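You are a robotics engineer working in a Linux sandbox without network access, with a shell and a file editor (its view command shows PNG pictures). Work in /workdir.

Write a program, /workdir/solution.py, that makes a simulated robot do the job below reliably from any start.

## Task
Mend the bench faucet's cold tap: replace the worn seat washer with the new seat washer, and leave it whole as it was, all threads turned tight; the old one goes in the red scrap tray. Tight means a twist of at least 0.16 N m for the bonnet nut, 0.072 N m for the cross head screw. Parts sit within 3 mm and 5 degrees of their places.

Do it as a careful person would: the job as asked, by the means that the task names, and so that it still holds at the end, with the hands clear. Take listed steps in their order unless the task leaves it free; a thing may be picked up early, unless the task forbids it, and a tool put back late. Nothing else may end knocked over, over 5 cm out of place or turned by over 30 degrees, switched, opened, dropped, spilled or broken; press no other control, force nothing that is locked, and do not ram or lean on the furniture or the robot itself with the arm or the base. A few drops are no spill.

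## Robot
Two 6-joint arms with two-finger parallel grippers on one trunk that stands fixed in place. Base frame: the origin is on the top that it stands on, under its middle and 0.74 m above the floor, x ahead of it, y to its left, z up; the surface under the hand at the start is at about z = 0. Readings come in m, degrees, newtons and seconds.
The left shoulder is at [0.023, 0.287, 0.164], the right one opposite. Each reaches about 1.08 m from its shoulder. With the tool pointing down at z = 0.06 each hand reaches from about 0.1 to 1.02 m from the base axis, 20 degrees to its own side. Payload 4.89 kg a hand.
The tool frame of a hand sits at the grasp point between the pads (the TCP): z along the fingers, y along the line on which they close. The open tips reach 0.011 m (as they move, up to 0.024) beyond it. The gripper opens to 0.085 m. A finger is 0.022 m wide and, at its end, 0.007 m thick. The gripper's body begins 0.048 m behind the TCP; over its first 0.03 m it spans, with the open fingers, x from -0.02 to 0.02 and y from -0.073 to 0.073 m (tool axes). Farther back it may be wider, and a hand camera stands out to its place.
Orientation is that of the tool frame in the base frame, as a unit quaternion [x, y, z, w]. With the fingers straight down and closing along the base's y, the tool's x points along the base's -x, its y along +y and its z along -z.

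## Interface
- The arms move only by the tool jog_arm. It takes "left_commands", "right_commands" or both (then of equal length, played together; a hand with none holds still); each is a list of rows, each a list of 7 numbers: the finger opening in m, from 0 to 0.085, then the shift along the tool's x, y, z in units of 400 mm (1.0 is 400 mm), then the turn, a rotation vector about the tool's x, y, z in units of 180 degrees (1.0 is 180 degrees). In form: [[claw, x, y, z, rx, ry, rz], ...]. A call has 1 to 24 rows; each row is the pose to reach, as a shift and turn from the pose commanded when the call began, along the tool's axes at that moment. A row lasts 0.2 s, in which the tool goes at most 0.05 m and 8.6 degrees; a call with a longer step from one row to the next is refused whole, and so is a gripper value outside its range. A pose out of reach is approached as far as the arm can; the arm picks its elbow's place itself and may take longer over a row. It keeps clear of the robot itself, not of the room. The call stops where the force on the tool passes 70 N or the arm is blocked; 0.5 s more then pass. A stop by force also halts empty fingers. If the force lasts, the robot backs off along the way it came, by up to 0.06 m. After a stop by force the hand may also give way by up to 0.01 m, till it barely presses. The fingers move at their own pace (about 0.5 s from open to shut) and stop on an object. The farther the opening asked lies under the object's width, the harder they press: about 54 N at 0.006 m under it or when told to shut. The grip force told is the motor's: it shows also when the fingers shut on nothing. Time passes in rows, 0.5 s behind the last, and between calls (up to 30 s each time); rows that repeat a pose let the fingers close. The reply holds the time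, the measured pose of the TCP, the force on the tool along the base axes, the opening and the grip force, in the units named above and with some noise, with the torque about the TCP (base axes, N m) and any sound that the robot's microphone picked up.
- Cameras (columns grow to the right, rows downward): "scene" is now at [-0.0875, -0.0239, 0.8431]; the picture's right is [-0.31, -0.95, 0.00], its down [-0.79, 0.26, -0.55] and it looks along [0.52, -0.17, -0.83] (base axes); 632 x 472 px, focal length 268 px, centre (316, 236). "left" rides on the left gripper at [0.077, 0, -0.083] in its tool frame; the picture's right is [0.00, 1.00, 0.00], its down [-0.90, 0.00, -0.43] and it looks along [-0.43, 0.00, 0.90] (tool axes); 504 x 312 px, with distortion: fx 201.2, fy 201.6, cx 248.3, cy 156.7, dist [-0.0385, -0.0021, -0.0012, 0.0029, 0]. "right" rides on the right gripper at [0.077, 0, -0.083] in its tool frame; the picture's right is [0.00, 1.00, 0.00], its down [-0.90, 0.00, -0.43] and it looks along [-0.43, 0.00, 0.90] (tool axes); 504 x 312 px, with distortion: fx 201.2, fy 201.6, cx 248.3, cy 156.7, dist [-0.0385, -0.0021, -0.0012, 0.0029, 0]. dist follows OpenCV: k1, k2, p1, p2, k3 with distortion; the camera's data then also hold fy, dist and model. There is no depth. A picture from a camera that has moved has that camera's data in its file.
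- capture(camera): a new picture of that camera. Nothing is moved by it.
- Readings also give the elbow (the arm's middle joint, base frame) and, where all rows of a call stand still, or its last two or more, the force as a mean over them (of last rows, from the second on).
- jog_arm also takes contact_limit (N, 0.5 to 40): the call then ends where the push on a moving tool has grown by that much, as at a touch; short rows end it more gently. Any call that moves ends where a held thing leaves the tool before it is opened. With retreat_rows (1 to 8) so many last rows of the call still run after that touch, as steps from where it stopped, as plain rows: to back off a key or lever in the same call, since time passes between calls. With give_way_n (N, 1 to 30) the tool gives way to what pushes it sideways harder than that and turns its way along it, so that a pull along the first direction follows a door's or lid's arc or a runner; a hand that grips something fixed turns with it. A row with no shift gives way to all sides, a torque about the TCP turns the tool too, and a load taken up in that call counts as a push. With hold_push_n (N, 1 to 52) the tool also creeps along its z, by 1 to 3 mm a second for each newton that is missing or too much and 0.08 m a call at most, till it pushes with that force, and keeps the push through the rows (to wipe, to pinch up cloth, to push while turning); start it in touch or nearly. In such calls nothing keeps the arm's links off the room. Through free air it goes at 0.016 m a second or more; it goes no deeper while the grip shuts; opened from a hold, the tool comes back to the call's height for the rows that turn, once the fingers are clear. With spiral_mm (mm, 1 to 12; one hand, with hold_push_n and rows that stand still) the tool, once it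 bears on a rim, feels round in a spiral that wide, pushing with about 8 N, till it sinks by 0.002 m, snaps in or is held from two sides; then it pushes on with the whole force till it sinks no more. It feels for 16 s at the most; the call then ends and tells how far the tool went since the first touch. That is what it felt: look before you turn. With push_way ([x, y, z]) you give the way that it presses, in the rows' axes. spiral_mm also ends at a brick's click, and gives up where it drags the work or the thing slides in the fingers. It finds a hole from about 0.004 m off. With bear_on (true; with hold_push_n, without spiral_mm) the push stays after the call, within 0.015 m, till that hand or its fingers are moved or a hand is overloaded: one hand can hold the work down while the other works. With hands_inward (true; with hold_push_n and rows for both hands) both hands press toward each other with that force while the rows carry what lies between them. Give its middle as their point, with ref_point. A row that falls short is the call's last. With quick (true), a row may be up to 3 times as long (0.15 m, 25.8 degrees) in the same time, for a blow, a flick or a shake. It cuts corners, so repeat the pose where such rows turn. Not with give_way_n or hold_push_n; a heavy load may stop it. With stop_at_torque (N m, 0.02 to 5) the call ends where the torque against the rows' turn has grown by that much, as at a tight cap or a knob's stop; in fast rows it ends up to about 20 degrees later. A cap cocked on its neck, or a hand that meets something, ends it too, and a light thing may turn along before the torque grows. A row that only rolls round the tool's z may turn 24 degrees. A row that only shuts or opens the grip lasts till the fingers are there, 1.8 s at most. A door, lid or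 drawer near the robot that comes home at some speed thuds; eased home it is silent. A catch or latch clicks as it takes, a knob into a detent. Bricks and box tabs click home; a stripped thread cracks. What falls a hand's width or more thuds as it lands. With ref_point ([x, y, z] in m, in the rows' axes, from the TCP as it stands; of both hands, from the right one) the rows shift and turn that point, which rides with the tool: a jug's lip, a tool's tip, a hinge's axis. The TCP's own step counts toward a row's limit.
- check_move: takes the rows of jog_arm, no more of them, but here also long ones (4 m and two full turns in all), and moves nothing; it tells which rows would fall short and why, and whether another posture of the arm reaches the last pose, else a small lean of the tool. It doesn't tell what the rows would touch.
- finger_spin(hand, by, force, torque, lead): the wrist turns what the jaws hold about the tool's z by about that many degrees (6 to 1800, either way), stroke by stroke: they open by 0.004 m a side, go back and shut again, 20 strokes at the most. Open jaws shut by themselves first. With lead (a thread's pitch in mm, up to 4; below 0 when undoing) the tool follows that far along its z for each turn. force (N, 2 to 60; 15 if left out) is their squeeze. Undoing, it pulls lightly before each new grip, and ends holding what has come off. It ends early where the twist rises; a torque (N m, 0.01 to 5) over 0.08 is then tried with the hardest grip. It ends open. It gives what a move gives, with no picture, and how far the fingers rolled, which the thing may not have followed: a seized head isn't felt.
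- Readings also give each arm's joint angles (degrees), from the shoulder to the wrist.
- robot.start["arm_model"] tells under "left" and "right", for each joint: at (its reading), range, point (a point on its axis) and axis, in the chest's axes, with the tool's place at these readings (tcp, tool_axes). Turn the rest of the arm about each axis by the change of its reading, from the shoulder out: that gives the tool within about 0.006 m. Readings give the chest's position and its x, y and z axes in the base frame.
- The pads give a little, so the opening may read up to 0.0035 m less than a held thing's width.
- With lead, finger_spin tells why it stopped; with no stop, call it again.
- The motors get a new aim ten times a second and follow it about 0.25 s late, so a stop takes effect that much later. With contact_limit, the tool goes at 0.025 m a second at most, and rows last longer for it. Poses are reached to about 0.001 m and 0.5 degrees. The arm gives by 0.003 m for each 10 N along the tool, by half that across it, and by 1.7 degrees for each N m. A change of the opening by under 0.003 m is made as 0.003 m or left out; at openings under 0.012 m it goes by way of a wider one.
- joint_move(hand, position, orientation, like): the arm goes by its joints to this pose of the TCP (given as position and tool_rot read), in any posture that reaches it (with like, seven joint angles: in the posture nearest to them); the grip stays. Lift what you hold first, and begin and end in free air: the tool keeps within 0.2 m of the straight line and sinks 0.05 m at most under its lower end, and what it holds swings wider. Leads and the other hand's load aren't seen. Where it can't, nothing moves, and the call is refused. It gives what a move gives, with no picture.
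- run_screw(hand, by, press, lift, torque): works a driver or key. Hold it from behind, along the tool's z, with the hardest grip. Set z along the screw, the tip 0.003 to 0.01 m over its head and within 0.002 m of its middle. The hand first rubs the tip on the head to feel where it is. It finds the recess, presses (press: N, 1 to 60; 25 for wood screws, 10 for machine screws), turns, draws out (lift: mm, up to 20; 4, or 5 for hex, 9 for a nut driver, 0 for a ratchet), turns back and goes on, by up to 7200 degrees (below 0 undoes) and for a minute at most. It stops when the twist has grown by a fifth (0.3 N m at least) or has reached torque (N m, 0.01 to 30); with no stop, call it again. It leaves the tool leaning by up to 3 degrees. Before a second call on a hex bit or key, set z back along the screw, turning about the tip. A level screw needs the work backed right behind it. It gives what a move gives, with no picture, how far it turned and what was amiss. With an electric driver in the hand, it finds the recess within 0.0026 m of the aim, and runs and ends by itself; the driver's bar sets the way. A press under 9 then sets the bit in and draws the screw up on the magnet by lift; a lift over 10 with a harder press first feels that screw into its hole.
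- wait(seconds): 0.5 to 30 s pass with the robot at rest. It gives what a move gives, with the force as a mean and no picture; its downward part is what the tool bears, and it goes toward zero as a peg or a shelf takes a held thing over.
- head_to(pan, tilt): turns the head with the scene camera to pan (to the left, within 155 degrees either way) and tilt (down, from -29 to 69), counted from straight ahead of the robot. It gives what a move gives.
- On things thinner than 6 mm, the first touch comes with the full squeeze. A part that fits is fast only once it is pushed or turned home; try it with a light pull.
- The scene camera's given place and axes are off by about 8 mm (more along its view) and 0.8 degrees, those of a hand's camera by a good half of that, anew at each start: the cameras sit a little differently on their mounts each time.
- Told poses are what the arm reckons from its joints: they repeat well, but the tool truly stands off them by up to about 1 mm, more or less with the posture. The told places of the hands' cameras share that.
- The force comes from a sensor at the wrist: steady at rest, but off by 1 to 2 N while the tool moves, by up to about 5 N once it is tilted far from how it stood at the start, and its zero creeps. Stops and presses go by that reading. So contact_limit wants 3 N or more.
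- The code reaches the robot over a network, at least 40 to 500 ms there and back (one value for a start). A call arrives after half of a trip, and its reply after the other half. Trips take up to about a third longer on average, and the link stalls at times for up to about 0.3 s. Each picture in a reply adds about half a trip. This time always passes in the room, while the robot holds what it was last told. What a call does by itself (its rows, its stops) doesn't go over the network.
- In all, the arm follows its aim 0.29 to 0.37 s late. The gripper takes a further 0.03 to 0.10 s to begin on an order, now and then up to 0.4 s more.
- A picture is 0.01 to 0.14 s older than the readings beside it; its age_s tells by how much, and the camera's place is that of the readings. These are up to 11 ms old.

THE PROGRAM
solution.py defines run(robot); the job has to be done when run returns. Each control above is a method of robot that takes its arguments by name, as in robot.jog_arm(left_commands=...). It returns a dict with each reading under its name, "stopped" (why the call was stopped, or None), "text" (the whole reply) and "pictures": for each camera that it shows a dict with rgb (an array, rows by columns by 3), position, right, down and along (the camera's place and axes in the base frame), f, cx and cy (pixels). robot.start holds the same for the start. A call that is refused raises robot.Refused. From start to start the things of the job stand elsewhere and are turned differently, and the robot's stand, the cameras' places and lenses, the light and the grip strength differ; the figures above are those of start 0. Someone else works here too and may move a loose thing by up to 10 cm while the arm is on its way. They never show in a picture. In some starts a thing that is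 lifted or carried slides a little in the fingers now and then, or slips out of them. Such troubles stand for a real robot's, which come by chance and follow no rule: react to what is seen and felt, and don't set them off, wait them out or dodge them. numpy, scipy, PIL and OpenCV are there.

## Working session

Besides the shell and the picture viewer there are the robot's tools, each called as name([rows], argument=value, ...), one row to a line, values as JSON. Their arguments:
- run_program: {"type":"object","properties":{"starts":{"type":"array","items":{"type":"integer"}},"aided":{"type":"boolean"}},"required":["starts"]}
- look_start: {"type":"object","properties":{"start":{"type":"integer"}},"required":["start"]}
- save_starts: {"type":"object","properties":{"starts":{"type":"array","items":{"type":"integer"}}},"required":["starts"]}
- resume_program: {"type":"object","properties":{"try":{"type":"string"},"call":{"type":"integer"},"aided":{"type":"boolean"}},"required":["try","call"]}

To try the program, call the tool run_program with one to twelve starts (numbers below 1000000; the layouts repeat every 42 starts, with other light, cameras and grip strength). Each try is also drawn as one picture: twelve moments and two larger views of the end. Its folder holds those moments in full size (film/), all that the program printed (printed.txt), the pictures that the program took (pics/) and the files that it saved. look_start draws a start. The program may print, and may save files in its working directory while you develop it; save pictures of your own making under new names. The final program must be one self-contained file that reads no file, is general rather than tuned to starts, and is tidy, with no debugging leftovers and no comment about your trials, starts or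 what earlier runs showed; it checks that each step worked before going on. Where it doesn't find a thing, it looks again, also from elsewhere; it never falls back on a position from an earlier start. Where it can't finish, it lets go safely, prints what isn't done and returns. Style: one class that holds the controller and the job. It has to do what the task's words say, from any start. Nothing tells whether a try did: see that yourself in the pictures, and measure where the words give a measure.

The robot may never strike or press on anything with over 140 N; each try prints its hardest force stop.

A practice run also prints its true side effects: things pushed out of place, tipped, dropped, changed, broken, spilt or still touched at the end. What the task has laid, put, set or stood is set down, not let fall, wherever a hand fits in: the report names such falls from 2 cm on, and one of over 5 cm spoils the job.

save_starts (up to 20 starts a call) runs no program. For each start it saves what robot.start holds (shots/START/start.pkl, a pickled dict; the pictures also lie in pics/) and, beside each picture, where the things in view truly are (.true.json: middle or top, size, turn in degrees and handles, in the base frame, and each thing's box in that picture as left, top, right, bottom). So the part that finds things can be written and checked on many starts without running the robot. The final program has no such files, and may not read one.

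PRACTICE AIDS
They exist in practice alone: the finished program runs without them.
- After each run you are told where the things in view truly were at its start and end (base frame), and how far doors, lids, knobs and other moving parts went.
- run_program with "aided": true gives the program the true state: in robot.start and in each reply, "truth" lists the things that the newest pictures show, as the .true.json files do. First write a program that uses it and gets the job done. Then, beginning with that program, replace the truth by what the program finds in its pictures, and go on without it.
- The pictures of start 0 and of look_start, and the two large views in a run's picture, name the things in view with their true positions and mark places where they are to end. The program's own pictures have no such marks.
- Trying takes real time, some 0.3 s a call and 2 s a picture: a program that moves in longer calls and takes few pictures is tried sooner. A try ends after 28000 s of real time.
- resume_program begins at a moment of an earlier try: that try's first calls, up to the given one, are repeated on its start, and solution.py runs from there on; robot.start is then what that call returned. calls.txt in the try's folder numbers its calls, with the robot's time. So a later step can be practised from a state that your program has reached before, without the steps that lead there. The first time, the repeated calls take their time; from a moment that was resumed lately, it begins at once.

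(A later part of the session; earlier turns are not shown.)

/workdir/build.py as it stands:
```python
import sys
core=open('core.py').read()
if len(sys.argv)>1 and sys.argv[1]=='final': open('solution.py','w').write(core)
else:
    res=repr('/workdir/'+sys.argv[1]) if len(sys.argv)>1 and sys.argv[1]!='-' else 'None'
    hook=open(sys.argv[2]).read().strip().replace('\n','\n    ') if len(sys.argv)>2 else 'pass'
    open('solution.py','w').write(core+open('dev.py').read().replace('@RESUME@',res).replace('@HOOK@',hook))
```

```bash
cd /workdir && wc -l core.py dev.py build.py && sed -n 1,420p core.py
```

```text
 1075 core.py
   84 dev.py
    7 build.py
 1166 total
"""Replaces the seat washer of the bench faucet's cold tap.

A pose is (x, y, z, yaw, lean): the TCP in the base frame in metres, then the turn about the
vertical and the lean about the closing line in degrees. At yaw 0 and lean 0 the fingers point
down and close along y; a positive lean tips the hand so that its camera is on top.
"""
from collections import namedtuple

import cv2
import numpy as np
from scipy import ndimage
from scipy.optimize import least_squares
from scipy.spatial import cKDTree
from scipy.spatial.transform import Rotation

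UP = np.array([0.0, 0.0, 1.0])
SIDE = {"left": 1, "right": -1}
OTHER = {"left": "right", "right": "left"}
OPEN = 0.085
FINGER_REACH = 0.0245
FINGER_HALF_WIDTH = 0.011
GIVE = 1 / 2700  # metres that the arm yields along the tool for each newton
WRIST_RANGE = 163
MARGIN = 0.025  # least distance of the arm from the room

# Balls (x, y, z, radius) that cover the wrist, the gripper's body and its camera, in tool axes.
HAND_BALLS = [(0, 0, z, 0.04) for z in (-0.262, -0.22, -0.18, -0.14, -0.1)] + [
    (0, 0.045, -0.065, 0.02), (0, -0.045, -0.065, 0.02), (0.077, 0, -0.09, 0.022)]
LOOKOUT = {"left": (0.34, 0.25, 0.40, 0, 12), "right": (0.34, -0.25, 0.40, 0, 12)}
REST = {"left": (0.49, 0.287, 0.78, 0, -60), "right": (0.40, -0.72, 0.40, -45, 0)}

# width: across the grip; foot: height of its underside when fitted; hang: TCP over its underside;
# grip: opening asked to hold it; push: most force that it may take to go home.
Part = namedtuple("Part", "name width foot hang grip push")
CAP = Part("blue cap", 0.022, 0.137, 0.029, 0.015, 40)
HANDLE = Part("handle", 0.040, 0.092, 0.039, 0.0, 30)
NUT = Part("bonnet nut", 0.028, 0.086, 0.0325, 0.0, 0)
CARTRIDGE = Part("cartridge", 0.021, 0.093, 0.0275, 0.0, 48)
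WORN_WASHER = Part("worn washer", 0.014, 0.090, 0.0285, 0.007, 0)
NEW_WASHER = Part("new washer", 0.014, 0.090, 0.0285, 0.007, 16)
DRIVER = Part("screwdriver", 0.027, 0.017, 0.107, 0.0, 0)

CAP_HEIGHT = 0.145
TAP_SPACING = 0.102
FAUCET_TOP = 0.155
BOARD_TOP = 0.009
STAND_TOP = 0.059
DRIVER_MIDDLE = 0.105
TRAY_SIZE = (0.10, 0.14)
TRAY_RIM = 0.022
SCREW_TIGHT = 0.138  # height of the driver's tip in the tight screw
SCREW_TRAVEL = 0.005
SCREW_PITCH = 0.0008
SCREW_TWIST = 0.18
NUT_PITCH = 0.0015
NUT_TWIST = 0.38

Blob = namedtuple("Blob", "centre short long angle fill outline")


def unit(degrees):
    """Level unit vectors of these headings."""
    angle = np.radians(degrees)
    return np.stack([np.cos(angle), np.sin(angle), 0 * angle], -1)


def frame(pose):
    """Tool axes (as columns) of a pose or of an array of poses."""
    pose = np.asarray(pose, float)
    lean = np.radians(pose[..., 4:5])
    y = unit(pose[..., 3] + 90)
    z = -np.sin(lean) * unit(pose[..., 3]) - np.cos(lean) * UP
    return np.stack([np.cross(y, z), y, z], -1)


def pose_at(place, height, yaw, lean=0.0):
    return np.array([place[0], place[1], height, yaw, lean], float)


def shifted(pose, up=0.0, turn=0.0, back=0.0):
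    """The pose raised, turned about the vertical, or drawn back along the fingers."""
    return pose + [*(up * UP - back * frame(pose)[:, 2]), turn, 0]


def distance(a, b):
    """Level distance between places."""
    return np.linalg.norm(np.asarray(a)[..., :2] - np.asarray(b)[..., :2], axis=-1)


class FaucetMender:
    """Controller and job: one hand works at a time while the other rests out of its way."""

    def __init__(self, robot):
        self.robot = robot
        self.readings = robot.start
        chest = np.array(robot.start["chest position"])
        self.base = {h: chest + robot.start["arm_model"][h]["point"][0] for h in SIDE}
        self.hand = self.worker = "left"
        self.gap = {hand: OPEN for hand in SIDE}
        self.pose = self.aim = self.held = None
        self.tint, self.camera_error = {}, {}
        self.tap = self.tap_yaw = self.tray = self.washer = self.driver = self.driver_yaw = None
        self.wall = self.free = self.room = None
        self.axis_touches = []
        self.parked, self.fitted_yaw = {}, {}
        self.tip = np.array([0.0, 0.0, DRIVER.hang])
        self.todo = [
            ("survey the bench", "survey", ()),
            ("lay the new washer ready", "lay_washer_ready", ()),
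            ("find the cold tap's axis", "find_axis", ()),
            ("take off the cap", "take_off", (CAP,)),
            ("undo the screw and take off the handle", "take_off_handle", ()),
            ("take off the bonnet nut", "take_off_nut", ()),
            ("pull the cartridge", "take_off", (CARTRIDGE,)),
            ("put the worn washer in the scrap tray", "scrap_worn_washer", ()),
            ("fit the new washer", "refit", (NEW_WASHER,)),
            ("fit the cartridge", "refit", (CARTRIDGE,)),
            ("fit and tighten the bonnet nut", "refit_nut", ()),
            ("fit the handle", "refit", (HANDLE,)),
            ("tighten the screw", "tighten_screw", ()),
            ("fit the cap", "refit", (CAP,)),
            ("clear the hand", "clear_hand", ()),
        ]

    # ------------------------------------------------------------------ moving

    def reading(self, name, hand=None):
        return np.array(self.readings[f"{hand or self.hand}_{name}"], float)

    def measured_axes(self, hand=None):
        return Rotation.from_quat(self.reading("tool_rot", hand)).as_matrix()

    def measured_pose(self, hand=None):
        """The pose as read, its yaw counted on in the way that the wrist is wound."""
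        hand = hand or self.hand
        axes, joints = self.measured_axes(hand), self.reading("joint angles", hand)
        yaw = np.degrees(np.arctan2(-axes[0, 1], axes[1, 1]))
        wound = SIDE[hand] * (joints[-1] - joints[0])
        lean = np.degrees(np.arctan2(-axes[:, 2] @ unit(yaw), -axes[2, 2]))
        return np.array([*self.reading("position", hand), wound + (yaw - wound + 180) % 360 - 180, lean])

    def resync(self):
        """Takes the measured pose for the commanded one; true while nothing presses on the tool."""
        self.pose = self.measured_pose()
        self.aim = (self.pose[:3], self.measured_axes())

    def rows_to(self, poses):
        place, axes = self.aim
        shifts = (poses[:, :3] - place) @ axes / 0.4
        turns = Rotation.from_matrix(axes.T @ frame(poses)).as_rotvec() / np.pi
        return np.column_stack([np.full(len(poses), self.gap[self.hand]), shifts, turns])

    def jog(self, rows, **options):
        """Plays rows on the working hand. False if one of the stops asked for ended them."""
        commands = {self.hand + "_commands": np.asarray(rows, float).tolist()}
        self.readings = self.robot.jog_arm(**commands, **options)
        stop = self.readings["stopped"]
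        if stop:
            self.resync()
        if self.held and not self.grips(self.held):
            part, self.held = self.held, None
            raise RuntimeError(f"the {part.name} has left the fingers")
        if stop and not {"contact_limit", "stop_at_torque"} & set(options):
            raise RuntimeError(f"the {self.hand} arm was stopped: {stop}")
        return not stop

    def follow(self, target, step=0.04, **options):
        """Goes straight from the commanded pose to the target. False if a touch ended it."""
        change = target - self.pose
        count = int(max(np.linalg.norm(change[:3]) / step, np.hypot(*change[3:]) / 8)) + 1
        path = self.pose + change * np.r_[np.arange(1, count + 1) / count, 1][:, None]
        for poses in np.array_split(path, (len(path) + 20) // 21):
            if not self.jog(self.rows_to(poses), **options):
                return False
            self.pose, self.aim = poses[-1], (poses[-1, :3], frame(poses[-1]))
        return True

    def move(self, target, **options):
        """A straight move from free air, checked for arrival. False if a touch ended it."""
        self.resync()
        if not self.follow(target, **options):
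            return False
        if np.linalg.norm(self.reading("position") - target[:3]) > 0.006:
            raise RuntimeError(f"the {self.hand} arm fell short of its aim")
        return True

    def settle(self, target):
        """Moves in free air until the measured place is the target."""
        for _ in range(3):
            self.move(target)
            if np.linalg.norm(self.reading("position") - target[:3]) < 0.00035:
                break

    def feel(self, target, force=4):
        """Goes slowly toward the target until something is touched. True if it got there."""
        self.resync()
        return self.follow(target, step=0.004, contact_limit=force)

    def roll(self, turn, up=0.0, pivot=None, **options):
        """Turns the upright hand about the vertical through its TCP, or through pivot (tool axes)."""
        share = np.arange(1, int(abs(turn) / 23) + 2.0)
        share = np.r_[share / len(share), 1, 1]
        rows = np.zeros((len(share), 7))
        rows[:, 0], rows[:, 3], rows[:, 6] = self.gap[self.hand], -up / 0.4 * share, -turn / 180 * share
        if pivot is None:
            pivot = np.zeros(3)
        else:
            options["ref_point"] = pivot.tolist()
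        if not self.jog(rows, **options):
            return False
        place, axes = self.aim
        turned = axes @ Rotation.from_euler("z", -turn, degrees=True).as_matrix()
        self.aim = (place + (axes - turned) @ pivot - up * axes[:, 2], turned)
        self.pose = np.array([*self.aim[0], self.pose[3] + turn, self.pose[4]])
        return True

    def turn_to(self, yaw):
        if abs(yaw - self.pose[3]) > 1:
            self.roll(yaw - self.pose[3])

    def set_fingers(self, gap):
        self.gap[self.hand] = gap
        self.jog([[gap, 0, 0, 0, 0, 0, 0]] * 4)

    def grips(self, part):
        gap = self.reading("finger_gap")
        return part.width - 0.006 < gap < part.width + 0.006 and gap > part.grip + 0.0012

    def open_for(self, part):
        self.held = None
        self.set_fingers(part.width + 0.015)

    def close_on(self, part):
        self.set_fingers(part.grip)
        self.held = part if self.grips(part) else None
        return self.held is not None

    # ---------------------------------------------------------------- planning

    def heading(self, hand, wrist):
        """Direction of the arm's upright plane for this place of the wrist."""
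        out = np.asarray(wrist)[..., :2] - self.base[hand][:2]
        aside = np.arcsin(np.minimum(1, 0.1333 / np.linalg.norm(out, axis=-1)))
        return np.degrees(np.arctan2(out[..., 1], out[..., 0]) + SIDE[hand] * aside)

    def yaws_at(self, place, yaw, period, near=None):
        """The yaws like this one that the wrist allows at a place, those nearest to near first."""
        middle = self.heading(self.hand, place)
        yaws = middle - WRIST_RANGE + (yaw - middle + WRIST_RANGE) % period + np.arange(0, 360, period)
        yaws = yaws[yaws <= middle + WRIST_RANGE]
        return sorted(yaws, key=lambda y: abs(y - (middle if near is None else near)))

    def arm_balls(self, hand, poses):
        """Centres and radii of balls that cover the arm, and how far it is from its own limits."""
        base, axes = self.base[hand], frame(poses)
        wrist = poses[:, :3] - 0.242 * axes[..., 2]
        heading = self.heading(hand, wrist)
        ahead, inward = unit(heading), unit(heading - 90 * SIDE[hand])
        link = np.cross(axes[..., 2], unit(heading + 90))
        link /= np.linalg.norm(link, axis=1, keepdims=True)
        forearm_end = wrist - 0.0997 * link - 0.1333 * inward
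        out, rise = np.sum((forearm_end - base) * ahead, 1), forearm_end[:, 2] - base[2]
        span = np.hypot(out, rise)
        slope = np.arctan2(rise, out) + np.arccos(np.clip((span ** 2 + 0.0268) / (0.85 * span), -1, 1))
        elbow = base + 0.425 * (np.cos(slope)[:, None] * ahead + np.sin(slope)[:, None] * UP)
        upper = [(base + (elbow - base) * k + 0.15 * inward, 0.06) for k in np.linspace(0, 1, 7)]
        lower = [(elbow + k * inward, 0.055) for k in (0.027, 0.087)]
        lower += [(elbow + (forearm_end - elbow) * k, 0.042) for k in np.linspace(0.15, 1, 6)]
        lower += [(forearm_end + k * inward, 0.04) for k in (-0.013, 0.06, 0.13)]
        tool = [(poses[:, :3] + axes @ ball[:3], ball[3]) for ball in HAND_BALLS]
        centres = np.stack([ball[0] for ball in upper + lower + tool], 1)
        radii = np.array([ball[1] for ball in upper + lower + tool])
        few, last = len(upper), len(tool)
        apart = np.linalg.norm(centres[:, :few, None] - centres[:, None, -last:], axis=-1)
        limits = [(apart - radii[:few, None] - radii[-last:]).min((1, 2)) - 0.02,
                  (distance(centres[:, -last:], base) - radii[-last:]).min(1) - 0.085,
                  0.815 - span, span - 0.12, distance(wrist, base) - 0.135,
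                  (WRIST_RANGE + 1 - abs(poses[:, 3] - heading)) * 0.05]
        return centres, radii, np.min(limits, 0)

    def clearance(self, hand, poses):
        """How far the arm stays from the room, the other arm and its own limits in each pose."""
        centres, radii, own = self.arm_balls(hand, np.atleast_2d(poses))
        idle, idle_radii, _ = self.arm_balls(OTHER[hand], np.array([REST[OTHER[hand]]], float))
        gaps = [self.room.query(centres, distance_upper_bound=0.2)[0], centres[..., 2],
                self.wall - centres[..., 1], distance(centres, (0, 0)) - 0.06,
                (np.linalg.norm(centres[:, :, None] - idle[0], axis=-1) - idle_radii).min(-1)]
        return np.minimum(own, (np.min(gaps, 0) - radii).min(1))

    def route(self, hand, start, goal):
        """Corners of an up, across and down route, and its clearance."""
        level = FAUCET_TOP + 0.03 + (self.held.hang if self.held else FINGER_REACH)
        above = [shifted(pose, up=max(0, level - pose[2])) for pose in (start, goal)]
        detours = [[]] + [[pose_at(LOOKOUT[hand][:2] + np.array(shift), level + 0.02, (start[3] + goal[3]) / 2)]
                          for shift in ((0.02, 0), (0.02, -0.2 * SIDE[hand]))]
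        routes = []
        for detour in detours:
            corners = [start, above[0], *detour, above[1], goal]
            poses = np.concatenate([np.linspace(a, b, 9)[1:] for a, b in zip(corners, corners[1:])])
            routes.append((self.clearance(hand, poses).min(), corners[1:]))
            if routes[-1][0] > MARGIN:
                break
        return max(routes, key=lambda route: route[0])

    def travel(self, goal):
        """Goes to a pose in free air over the top of everything on the bench."""
        self.resync()
        if distance(goal, self.pose) > 0.015 or abs(goal[4] - self.pose[4]) > 2:
            clearance, corners = self.route(self.hand, self.pose, goal)
            if clearance < 0.008:
                raise RuntimeError(f"the {self.hand} arm has no clear way")
            for corner in corners[:-1]:
                if np.abs(corner - self.pose).max() > 0.002 and np.abs(corner - goal).max() > 0:
                    self.move(corner)
        elif abs(goal[4]) < 1:
            self.turn_to(goal[3])
        self.move(goal)

    def use(self, hand):
        """Makes this the working hand, after putting the other to rest."""
        if hand != self.hand:
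            self.travel(np.array(LOOKOUT[self.hand], float))
            self.move(np.array(REST[self.hand], float))
            self.hand = hand
            self.move(np.array(LOOKOUT[hand], float))
        if hand not in self.camera_error:
            self.calibrate_camera()

    def roomy(self, place):
        """Whether the worker can stand upright over this place on the bench at any yaw."""
        middle = self.heading(self.worker, place)
        poses = [pose_at(place, z, middle + turn) for z in (0.028, 0.12, 0.22) for turn in range(-150, 151, 50)]
        return self.clearance(self.worker, poses).min() > MARGIN

    def free_spots(self):
        """Empty places on the mat where the worker has room, those nearest to the tap first."""
        taken = [pose for pose in self.parked.values()] + [self.washer.centre] * (self.washer is not None)
        for spot in self.free[np.argsort(distance(self.free, self.tap))]:
            if all(distance(spot, place) > 0.07 for place in taken) and self.roomy(spot):
                yield spot

    # ------------------------------------------------------------------ seeing

    def snap(self):
        """A picture from the working hand, with colour layers that are zero on the bench's mat."""
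        picture = dict(self.robot.capture(camera=self.hand)["pictures"][self.hand])
        logs = np.log(cv2.GaussianBlur(picture["rgb"].astype(np.float32), (0, 0), 0.7) + 4)
        layers = np.dstack([logs[..., 0] - logs[..., 1], logs[..., 2] - logs[..., 1], logs.mean(2)])
        if self.hand not in self.tint:
            bench = layers[:len(layers) * 3 // 5].reshape(-1, 3)
            greenest = np.median(bench[bench[:, 0] < np.percentile(bench[:, 0], 40)], 0)
            self.tint[self.hand] = np.median(bench[abs(bench - greenest)[:, :2].max(1) < 0.1], 0)
        picture["layers"] = layers - self.tint[self.hand]
        picture["error"] = self.camera_error.get(self.hand, np.zeros(6))
        return picture

    @staticmethod
    def camera(picture):
        """Place and axes (as rows) of a picture's camera, corrected for how it sits on its mount."""
        axes = np.array([picture["right"], picture["down"], picture["along"]])
        error = picture["error"]
        return picture["position"] + error[:3] @ axes, Rotation.from_rotvec(error[3:]).as_matrix() @ axes

    def project(self, picture, places):
        """Pixels (column, row) of places in the base frame."""
        eye, axes = self.camera(picture)
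        seen = (places - eye) @ axes.T
        x, y = np.moveaxis(seen[..., :2] / np.maximum(seen[..., 2:], 1e-3), -1, 0)
        k1, k2, p1, p2, k3 = picture["dist"]
        r2 = np.minimum(x * x + y * y, 3)
        scale = 1 + r2 * (k1 + r2 * (k2 + r2 * k3))
        return np.stack([picture["cx"] + picture["f"] * (x * scale + 2 * p1 * x * y + p2 * (r2 + 2 * x * x)),
                         picture["cy"] + picture["fy"] * (y * scale + p1 * (r2 + 2 * y * y) + 2 * p2 * x * y)], -1)

    def plan_view(self, picture, centre, height, half, cell):
        """The picture redrawn from above on a level plane: the cells' places and masks by colour."""
        xs, ys = (c + np.arange(-h, h, cell) for c, h in zip(centre, np.broadcast_to(half, 2)))
        places = np.stack(np.broadcast_arrays(xs[:, None], ys, height), -1)
        pixels = self.project(picture, places).astype(np.float32)
        layers = cv2.remap(picture["layers"], pixels, None, cv2.INTER_LINEAR, borderValue=(np.nan,) * 3)
        red, blue, light = np.moveaxis(layers, -1, 0)
        return {"places": places, "cell": cell, "light": np.nan_to_num(light, nan=-3.0),
                "mat": (abs(red) < 0.12) & (abs(blue) < 0.14) & (light > -0.9),
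                "wood": (red - blue > 0.3) & (red > 0.12) & (red < 0.7) & (blue < -0.04) & (blue > -0.7),
                "blue": blue - red > 0.5,
                "red": (red > 0.65) & (blue > -0.3),
                "yellow": (blue < -0.75) & (red < 0.7)}

    @staticmethod
    def blobs(view, mask, least):
        """The mask's patches that are at least so wide, measured in metres."""
        found, cell, corner = [], view["cell"], view["places"][0, 0]
        for contour in cv2.findContours(mask.astype(np.uint8), cv2.RETR_EXTERNAL, cv2.CHAIN_APPROX_SIMPLE)[0]:
            outline = np.ascontiguousarray(contour[:, :, ::-1])
            _, (first, second), angle = cv2.minAreaRect(outline)
            if min(first, second) * cell >= least:
                moments = cv2.moments(cv2.convexHull(outline))
                centre = corner + np.array([moments["m10"], moments["m01"], 0]) * cell / moments["m00"]
                found.append(Blob(centre, (min(first, second) + 1) * cell, (max(first, second) + 1) * cell,
                                  angle + 90 * (second > first), cv2.contourArea(outline) / (first * second), contour))
        return found

    def cap_blobs(self, view, colour):
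        return [blob for blob in self.blobs(view, view[colour], 0.016)
                if blob.short < 0.029 and blob.long < 0.04 and blob.fill > 0.6]

    def find_caps(self, picture):
        """The blue and the red cap, known by their size and their distance from each other."""
        view = self.plan_view(picture, (0.33, 0), CAP_HEIGHT, (0.25, 0.55), 0.001)
        pairs = [(blue.centre, red.centre) for blue in self.cap_blobs(view, "blue")
                 for red in self.cap_blobs(view, "red") if abs(distance(blue.centre, red.centre) - TAP_SPACING) < 0.01]
        return min(pairs, key=lambda pair: abs(distance(*pair) - TAP_SPACING), default=None)

    def find_driver(self, picture, near=(0.33, 0), half=(0.3, 0.75), cell=0.0015):
        """Middle of the driver's yellow handle."""
        view = self.plan_view(picture, near, DRIVER_MIDDLE, half, cell)
        blobs = [blob for blob in self.blobs(view, view["yellow"], 0.009) if blob.short < 0.045 and blob.long < 0.13]
        return max(blobs, key=lambda blob: blob.short * blob.long).centre if blobs else None

    def find_tray(self, picture):
```

```bash
cd /workdir && sed -n 420,780p core.py
```

```text
    def find_tray(self, picture):
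        view = self.plan_view(picture, (0.33, 0), TRAY_RIM, (0.33, 0.8), 0.002)
        misfit = lambda blob: max(abs(blob.short - TRAY_SIZE[0]), abs(blob.long - TRAY_SIZE[1]))
        return min((blob for blob in self.blobs(view, view["red"], 0.07) if misfit(blob) < 0.025 and blob.fill > 0.85),
                   key=misfit, default=None)

    def dark_spots(self, view, size):
        """Lone dark patches about so wide on the mat or on wood, darkest first, each with its share of wood around."""
        cells = size / view["cell"]
        smooth = ndimage.gaussian_filter(view["light"], cells / 5.6)
        ring = np.round(1.1 * cells * unit(np.arange(0, 360, 22.5))[:, :2]).astype(int)
        around = lambda layer: np.array([np.roll(layer, shift, (0, 1)) for shift in ring])
        contrast = around(smooth).min(0) - smooth
        wood, mat = around(view["wood"]).mean(0), around(view["mat"]).mean(0)
        peaks = (contrast > 0.3) & (contrast == ndimage.maximum_filter(contrast, int(cells))) & (wood + mat > 0.7)
        for peak in sorted(map(tuple, np.argwhere(peaks)), key=lambda peak: -contrast[peak]):
            near = distance(view["places"], view["places"][peak]) < 1.1 * size
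            level = (np.percentile(view["light"][near], 5) + smooth[peak] + contrast[peak]) / 2
            for blob in self.blobs(view, near & (view["light"] < level), 0.5 * size):
                if blob.short < 1.45 * size:
                    yield blob, wood[peak] / (wood[peak] + mat[peak])

    def find_washer(self, picture, near=(0.3, 0), half=(0.3, 0.8), cell=0.001, bias=0.0):
        """The black washer: its middle, and as outline the points of the board that stand beside it.

        At the board's edge a positive bias favours its lying on the board, a negative one on the mat.
        """
        view = self.plan_view(picture, near, 0.01, half, cell)
        eye = self.camera(picture)[0]
        wood = view["places"][ndimage.binary_opening(view["wood"], iterations=2)]
        for blob, _ in self.dark_spots(view, NEW_WASHER.width):
            heights = np.r_[0.006, 0.006 + BOARD_TOP, np.arange(0.05, 0.15, 0.01)]
            low, high, *sight = eye + (blob.centre - eye) * (heights[:, None] - eye[2]) / (0.01 - eye[2])
            others = [(place, 0.03) for place in self.parked.values()] + [(self.driver, 0.04), ((0, 0), 0.08)]
            others += [(place, 0.1) for place in self.base.values()]
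            if (blob.short < 0.0095 or self.room.query(sight)[0].min() < 0.02
                    or any(distance(low, place) < radius for place, radius in others)):
                continue
            board = wood[distance(wood, low) < 0.045]
            if len(board) > 20:
                hull = cv2.convexHull(board[:, :2].astype(np.float32))
                inside = sum(cv2.pointPolygonTest(hull, tuple(place[:2]), True) for place in (low, high))
                if inside + 0.007 + bias > 0:
                    return blob._replace(centre=high, outline=board[:0])
            return blob._replace(centre=low, outline=board[::max(1, len(board) // 1500)] - low)
        return None

    def find_stand_hole(self, near):
        view = self.plan_view(self.snap(), near, STAND_TOP, 0.03, 0.0003)
        holes = [blob.centre for blob, wood in self.dark_spots(view, 0.007) if wood > 0.8]
        return min(holes, key=lambda hole: distance(hole, near), default=None)

    def search(self, find, what):
        """Looks from one lookout after another until find sees the thing."""
        for shift in ((0, 0), (-0.04, -0.2), (0.06, -0.05), (0.02, -0.4), (-0.06, 0)):
            lookout = np.array(LOOKOUT[self.hand], float) + [shift[0], shift[1] * SIDE[self.hand], 0, 0, 0]
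            if self.room is None:
                self.move(lookout)
            elif self.route(self.hand, self.measured_pose(), lookout)[0] > MARGIN:
                self.travel(lookout)
            found = find(self.snap())
            if found is not None:
                return found
        raise RuntimeError(f"the {what} is not to be seen")

    def calibrate_camera(self):
        """Sights the two caps from all round to learn how the camera sits, and where the taps are."""
        self.open_wide()
        caps = {"blue": self.tap, "red": self.tap - TAP_SPACING * unit(self.tap_yaw)}
        yaws = sorted(self.yaws_at(self.tap, self.tap_yaw, 90))
        sightings = []
        for height, yaw in [(0.32, yaws[2]), (0.32, yaws[0])] + [(0.23, yaw) for yaw in yaws]:
            self.travel(pose_at(self.tap, height, yaw))
            picture = self.snap()
            for index, (colour, place) in enumerate(caps.items()):
                view = self.plan_view(picture, place, CAP_HEIGHT, 0.035, 0.0004)
                for blob in self.cap_blobs(view, colour)[:1]:
                    sightings.append((picture, index, self.project(picture, blob.centre)))
        seen = np.bincount([index for _, index, _ in sightings], minlength=2)
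        if seen.max() < 4:
            raise RuntimeError("the caps are not where they were seen")

        def misfit(guess):
            places = np.column_stack([guess[6:].reshape(2, 2), [CAP_HEIGHT] * 2])
            errors = [self.project({**picture, "error": guess[:6]}, places[index]) - pixel
                      for picture, index, pixel in sightings]
            return np.r_[np.ravel(errors) / 0.6, guess[:3] / 0.004, guess[3:6] / 0.007]

        guess = np.r_[np.zeros(6), caps["blue"][:2], caps["red"][:2]]
        fit = least_squares(misfit, guess, x_scale=0.003, loss="soft_l1").x
        self.camera_error[self.hand] = fit[:6]
        if seen.min() >= 2:
            self.note_taps(fit[6:8], fit[8:10])

    def note_taps(self, cold, hot):
        self.tap = np.array([cold[0], cold[1], 0])
        self.tap_yaw = np.degrees(np.arctan2(cold[1] - hot[1], cold[0] - hot[0]))

    def map_room(self, pictures):
        """Finds the side wall and the free mat, and stacks points where things stand."""
        cell = 0.01
        views = [self.plan_view(picture, (0.42, 0.05), 0.0, (0.35, 0.9), cell / 2) for picture in pictures]
        mat = ndimage.binary_opening(np.any([view["mat"] for view in views], 0), iterations=2)[::2, ::2]
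        wood = ndimage.binary_opening(np.any([view["wood"] for view in views], 0), iterations=2)[::2, ::2]
        places = views[0]["places"][::2, ::2]
        self.wall = places[0, mat.sum(0) >= 5, 1].max() + cell
        self.free = places[ndimage.distance_transform_edt(np.pad(mat, 1))[1:-1, 1:-1] * cell > 0.035]
        patches = ndimage.label(wood)[0]
        board = np.isin(patches, patches[wood & (distance(places, self.driver) < 0.06)])
        low = mat | ndimage.binary_fill_holes(board) | (places[..., 0] < 0.16)
        heights = np.minimum(0.27, 2.5 * cell * (ndimage.distance_transform_edt(~low) - 1))
        along, across = ((places - self.tap) @ unit(self.tap_yaw + turn) for turn in (0, 90))
        heights[(abs(along + 0.05) < 0.17) & (abs(across) < 0.1) | (distance(places, self.tray.centre) < 0.1)] = 0.02
        heights[(abs(along + 0.05) < 0.125) & (abs(across) < 0.055)] = 0.06
        spout = [(-0.05 - 0.1 * k, -0.115 * k) for k in np.linspace(0, 1, 9)]
        for a, b in [(0, 0), (-TAP_SPACING, 0)] + spout:
            heights[np.hypot(along - a, across - b) < 0.018] = FAUCET_TOP
        heights[distance(places, self.driver) < 0.018] = FAUCET_TOP
        tops = (places + heights[..., None] * UP).reshape(-1, 3)
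        points = (tops - np.arange(0, 0.27, 0.02)[:, None, None] * UP).reshape(-1, 3)
        self.room = cKDTree(points[points[:, 2] > 0.012])

    # ------------------------------------------------------------ handling parts

    def open_wide(self):
        self.gap[self.hand] = OPEN

    def over_tap(self, part, yaw, up=0.0):
        return pose_at(self.tap, part.foot + part.hang + up, yaw)

    def hover_over_tap(self, yaw):
        self.travel(pose_at(self.tap, FAUCET_TOP + 0.03 + (self.held.hang if self.held else FINGER_REACH), yaw))

    def note_axis(self):
        """Shut on something fixed, the hand is drawn onto the tap's axis along the closing line."""
        self.axis_touches = self.axis_touches[-5:] + [(self.measured_axes()[:2, 1], self.reading("position")[:2])]
        lines = np.array([line for line, _ in self.axis_touches] + list(0.3 * np.eye(2)))
        offsets = [line @ (place - self.tap[:2]) for line, place in self.axis_touches] + [0, 0]
        self.tap = self.tap + [*np.linalg.lstsq(lines, np.array(offsets), rcond=None)[0], 0]

    def grip_at_tap(self, part, yaw):
        self.hover_over_tap(yaw)
        self.open_for(part)
        self.settle(self.over_tap(part, yaw, up=0.17 + FINGER_REACH - part.foot - part.hang - 0.012))
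        if not self.feel(self.over_tap(part, yaw), force=6):
            raise RuntimeError(f"the fingers are in the way of the {part.name}")
        self.settle(self.over_tap(part, yaw))
        if not self.close_on(part):
            raise RuntimeError(f"the {part.name} is not on the tap")

    def pull_free(self, force):
        """Pulls the held part up, by no more than this force. False if it stays."""
        start = self.reading("position")[2]
        for pull in (0.3, 0.65, 1.0):
            self.follow(np.r_[self.pose[:2], start + pull * force * GIVE, self.pose[3:]], step=0.002)
            if self.reading("force")[2] > -5:
                break
        free = self.reading("force")[2] > -5 and self.reading("position")[2] > start + 0.0015
        if free:
            return self.feel(np.r_[self.pose[:2], FAUCET_TOP + self.held.hang, self.pose[3:]] + [0, 0, 0.005, 0, 0], 12)
        self.follow(np.r_[self.pose[:2], start, self.pose[3:]], step=0.002)
        return False

    def set_down(self, pose):
        """Lowers the held part until the bench takes it, and lets go."""
        part = self.held
        self.travel(shifted(pose, up=0.025))
        if self.feel(shifted(pose, up=-0.006)):
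            raise RuntimeError(f"the {part.name} met nothing to stand on")
        pose = self.measured_pose()
        self.open_for(part)
        self.move(shifted(pose, up=0.05), step=0.015)
        return pose

    def park(self):
        """Stands the held part on a free spot of the mat."""
        part = self.held
        spot = next(self.free_spots(), None)
        if spot is None:
            raise RuntimeError(f"there is no room for the {part.name}")
        self.fitted_yaw[part] = self.pose[3]
        yaw = self.yaws_at(spot, self.pose[3], 15, near=self.pose[3])[0]
        self.parked[part] = self.set_down(pose_at(spot, part.hang, yaw))

    def pick_up(self, part):
        """Takes a parked part in the way that it was held before."""
        if part is NEW_WASHER:
            self.take_washer()
            self.washer = None
            return
        pose = self.parked.pop(part)
        self.open_for(part)
        self.travel(shifted(pose, up=0.05))
        self.settle(shifted(pose, up=0.05))
        if not self.feel(pose, force=5):
            raise RuntimeError(f"the {part.name} is not where it was put")
        self.settle(pose)
        if not self.close_on(part):
            raise RuntimeError(f"the {part.name} is not where it was put")

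    def lower_onto_tap(self, part, yaw, clear, slack):
        """Lowers the held part, feeling round the axis until it sinks to within slack of its seat."""
        self.hover_over_tap(yaw)
        rings = [radius * unit(turn) for radius in (0.001, 0.002) for turn in np.arange(0, 360, 0.06 / radius)]
        height = clear
        for shift in [np.zeros(3)] * 2 + rings:
            self.settle(self.over_tap(part, yaw, up=height) + [*shift, 0, 0])
            self.feel(self.over_tap(part, yaw, up=-0.003) + [*shift, 0, 0])
            standing = self.reading("position")[2] - part.foot - part.hang
            if standing < slack:
                return True
            height = standing + 0.004
            self.move(shifted(self.pose, up=0.004))
        return False

    def press_home(self, part):
        """Presses the part harder and harder until it is down on its seat."""
        for force in np.arange(8, part.push + 1, 8):
            self.follow(np.r_[self.pose[:2], self.reading("position")[2] - force * GIVE, self.pose[3:]], step=0.002)
            if self.reading("position")[2] < part.foot + part.hang + 0.0006:
                break
        seated = self.reading("position")[2] < part.foot + part.hang + 0.0012
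        self.follow(self.measured_pose() * [1, 1, 1, 1, 0], step=0.002)
        return seated

    # -------------------------------------------------------------- the washer

    @staticmethod
    def washer_grips(washer):
        """Poses whose fingertips hold the washer, and their costs: leaning or nearing the board is dear."""
        floor, yaws = washer.centre[2] - 0.006, np.arange(-240.0, 241, 10)
        ahead, across = washer.outline @ unit(yaws).T, abs(washer.outline @ unit(yaws + 90).T)
        poses, costs = [], []
        for lean in (0, 15, -15, 25, -25, 35, 45, 55):
            sine, cosine = np.sin(np.radians(lean)), np.cos(np.radians(lean))
            axes = frame([(0, 0, 0, yaw, lean) for yaw in yaws])
            for aside in (0, 0.004, -0.004, 0.007, -0.007):
                pad = aside - FINGER_HALF_WIDTH * np.clip(lean / 45, -1, 1)
                if abs(pad) > FINGER_HALF_WIDTH:
                    continue
                height = floor + 0.0025 + FINGER_HALF_WIDTH * abs(sine) + pad * sine
                places = np.r_[washer.centre[:2], height] - axes @ [pad, 0, FINGER_REACH]
                beside = abs(ahead - pad * cosine) - FINGER_HALF_WIDTH * cosine - 0.008 * abs(sine)
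                spare = np.maximum(beside, across - 0.023).min(0, initial=0.006)
                poses.append(np.column_stack([places, yaws, np.full(len(yaws), lean)]))
                costs.append(abs(lean) / 25 + 100 * abs(aside) - 250 * spare + 5 * (spare < 0.0015))
        return np.concatenate(poses), np.concatenate(costs)

    def plan_washer_grip(self):
        """The hand and the pose that take the washer best."""
        poses, costs = self.washer_grips(self.washer)
        now, choices = self.measured_pose(), []
        for hand in SIDE:
            clearance = np.min([self.clearance(hand, poses + [0, 0, up, 0, 0]) for up in (0, 0.08, 0.18)], 0)
            cost = costs + 2 * (hand != self.worker) + 2 * (hand != self.hand) - 30 * np.minimum(clearance, 0.06)
            cost += abs(poses[:, 3:] - now[3:]).sum(1) / 300 + 0.5 * (abs(poses[:, 3:] - now[3:]).max(1) > 3)
            choices += [(cost[k], hand, poses[k]) for k in np.flatnonzero(clearance > MARGIN)]
        if not choices:
            raise RuntimeError("no hand can reach the new washer")
        return min(choices, key=lambda choice: choice[0])[1:]

    def grip_washer(self):
        """Shuts a hand on the washer, wherever and however it lies."""
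        biases = [0.0, 0.008, -0.008, 0.0]
        for _ in range(12):
            hand, pose = self.plan_washer_grip()
            self.use(hand)
            self.open_wide()
            self.travel(shifted(pose, back=0.06))
            seen = self.find_washer(self.snap(), self.washer.centre, 0.13, 0.0005, biases[0])
            self.washer = seen or self.search(self.find_washer, "new washer")
            hand, better = self.plan_washer_grip()
            if not seen or hand != self.hand or distance(better, pose) > 0.012 or any(better[3:] != pose[3:]):
                continue
            self.open_for(NEW_WASHER)
            self.settle(shifted(better, up=0.025))
            if self.feel(better) and self.close_on(NEW_WASHER):
                return
            biases.append(biases.pop(0))
            self.open_for(NEW_WASHER)
            self.move(shifted(self.pose, up=0.03))
        raise RuntimeError("the new washer can't be gripped")

    def shift_washer(self, lean):
        """Carries the held washer to a free spot and sets it down at this lean of the hand."""
        held = self.measured_pose()
        offset = (self.washer.centre - held[:3]) @ frame(held)
        self.move(shifted(held, up=0.03), step=0.01)
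        self.washer = self.washer._replace(centre=np.zeros(3))
        for spot in self.free_spots():
            for yaw in self.yaws_at(spot, held[3], 30, near=held[3]):
                pose = np.r_[spot + 0.007 * UP - frame((0, 0, 0, yaw, lean)) @ offset, yaw, lean]
                if self.route(self.hand, self.pose, pose)[0] > MARGIN:
                    self.set_down(pose)
                    self.washer = self.washer._replace(centre=spot + 0.006 * UP, outline=np.zeros((0, 3)))
                    return
        raise RuntimeError("there is no room for the new washer")

    def take_washer(self):
        """Ends with the worker holding the washer upright and centred between its fingertips."""
        for _ in range(6):
            self.grip_washer()
            pose = self.measured_pose()
            if (self.hand != self.worker or abs(pose[4]) > 2 or len(self.washer.outline)
                    or not self.roomy(self.washer.centre)):
                self.shift_washer(pose[4])
                continue
            yaws = self.yaws_at(pose, pose[3] + 90, 180, near=pose[3])[:1] + [pose[3]]
            gaps = []
            for yaw in yaws:
                self.open_for(NEW_WASHER)
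                self.turn_to(yaw)
                self.settle(pose_at(pose, self.washer.centre[2] - 0.006 + NEW_WASHER.hang, yaw))
                self.close_on(NEW_WASHER)
                gaps.append(self.reading("finger_gap"))
            if self.held and abs(gaps[0] - gaps[1]) < 0.001:
                return
            if self.held:
                self.upend_washer(pose_at(pose, pose[2], yaws[int(np.argmax(gaps))]))
        raise RuntimeError("the new washer can't be stood upright")

    def upend_washer(self, pose):
        """Takes the lying washer by its round sides and tips it onto its face."""
        self.open_for(NEW_WASHER)
        self.turn_to(pose[3])
        self.settle(pose + [*(0.006 * frame(pose)[:, 0]), 0, 0])
        if self.close_on(NEW_WASHER):
            self.washer = self.washer._replace(centre=np.r_[pose[:2], self.washer.centre[2]])
            self.shift_washer(62)

    # -------------------------------------------------------------- the driver

    def locate_driver(self, yaw):
        """Two sightings a quarter turn apart: the driver stands where their upright planes cross."""
        self.open_wide()
        for _ in range(4):
            yaws = self.yaws_at(self.driver, yaw + 90, 180, near=yaw)[:1] + [yaw]
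            planes = []
            for look in yaws:
                self.travel(pose_at(self.driver, 0.22, look))
                picture = self.snap()
                middle = self.find_driver(picture, self.driver, 0.15, 0.0005)
                if middle is not None:
                    normal = np.cross(middle - self.camera(picture)[0], UP)[:2]
                    planes.append((normal, normal @ middle[:2], middle))
            if len(planes) < 2:
                self.driver = self.search(self.find_driver, "screwdriver")
            elif max(distance(plane[2], self.driver) for plane in planes) > 0.025:
                self.driver = planes[1][2]
            else:
                self.driver = np.r_[np.linalg.solve([p[0] for p in planes], [p[1] for p in planes]), 0]
                return
        raise RuntimeError("the screwdriver can't be located")

    def take_driver(self):
        """Draws the driver from its stand by two flats of its handle, and notes where its tip is."""
        for _ in range(4):
            yaw = self.yaws_at(self.driver, self.driver_yaw, 60)[0]
            self.locate_driver(yaw)
            self.open_for(DRIVER)
            self.settle(pose_at(self.driver, 0.19, yaw))
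```

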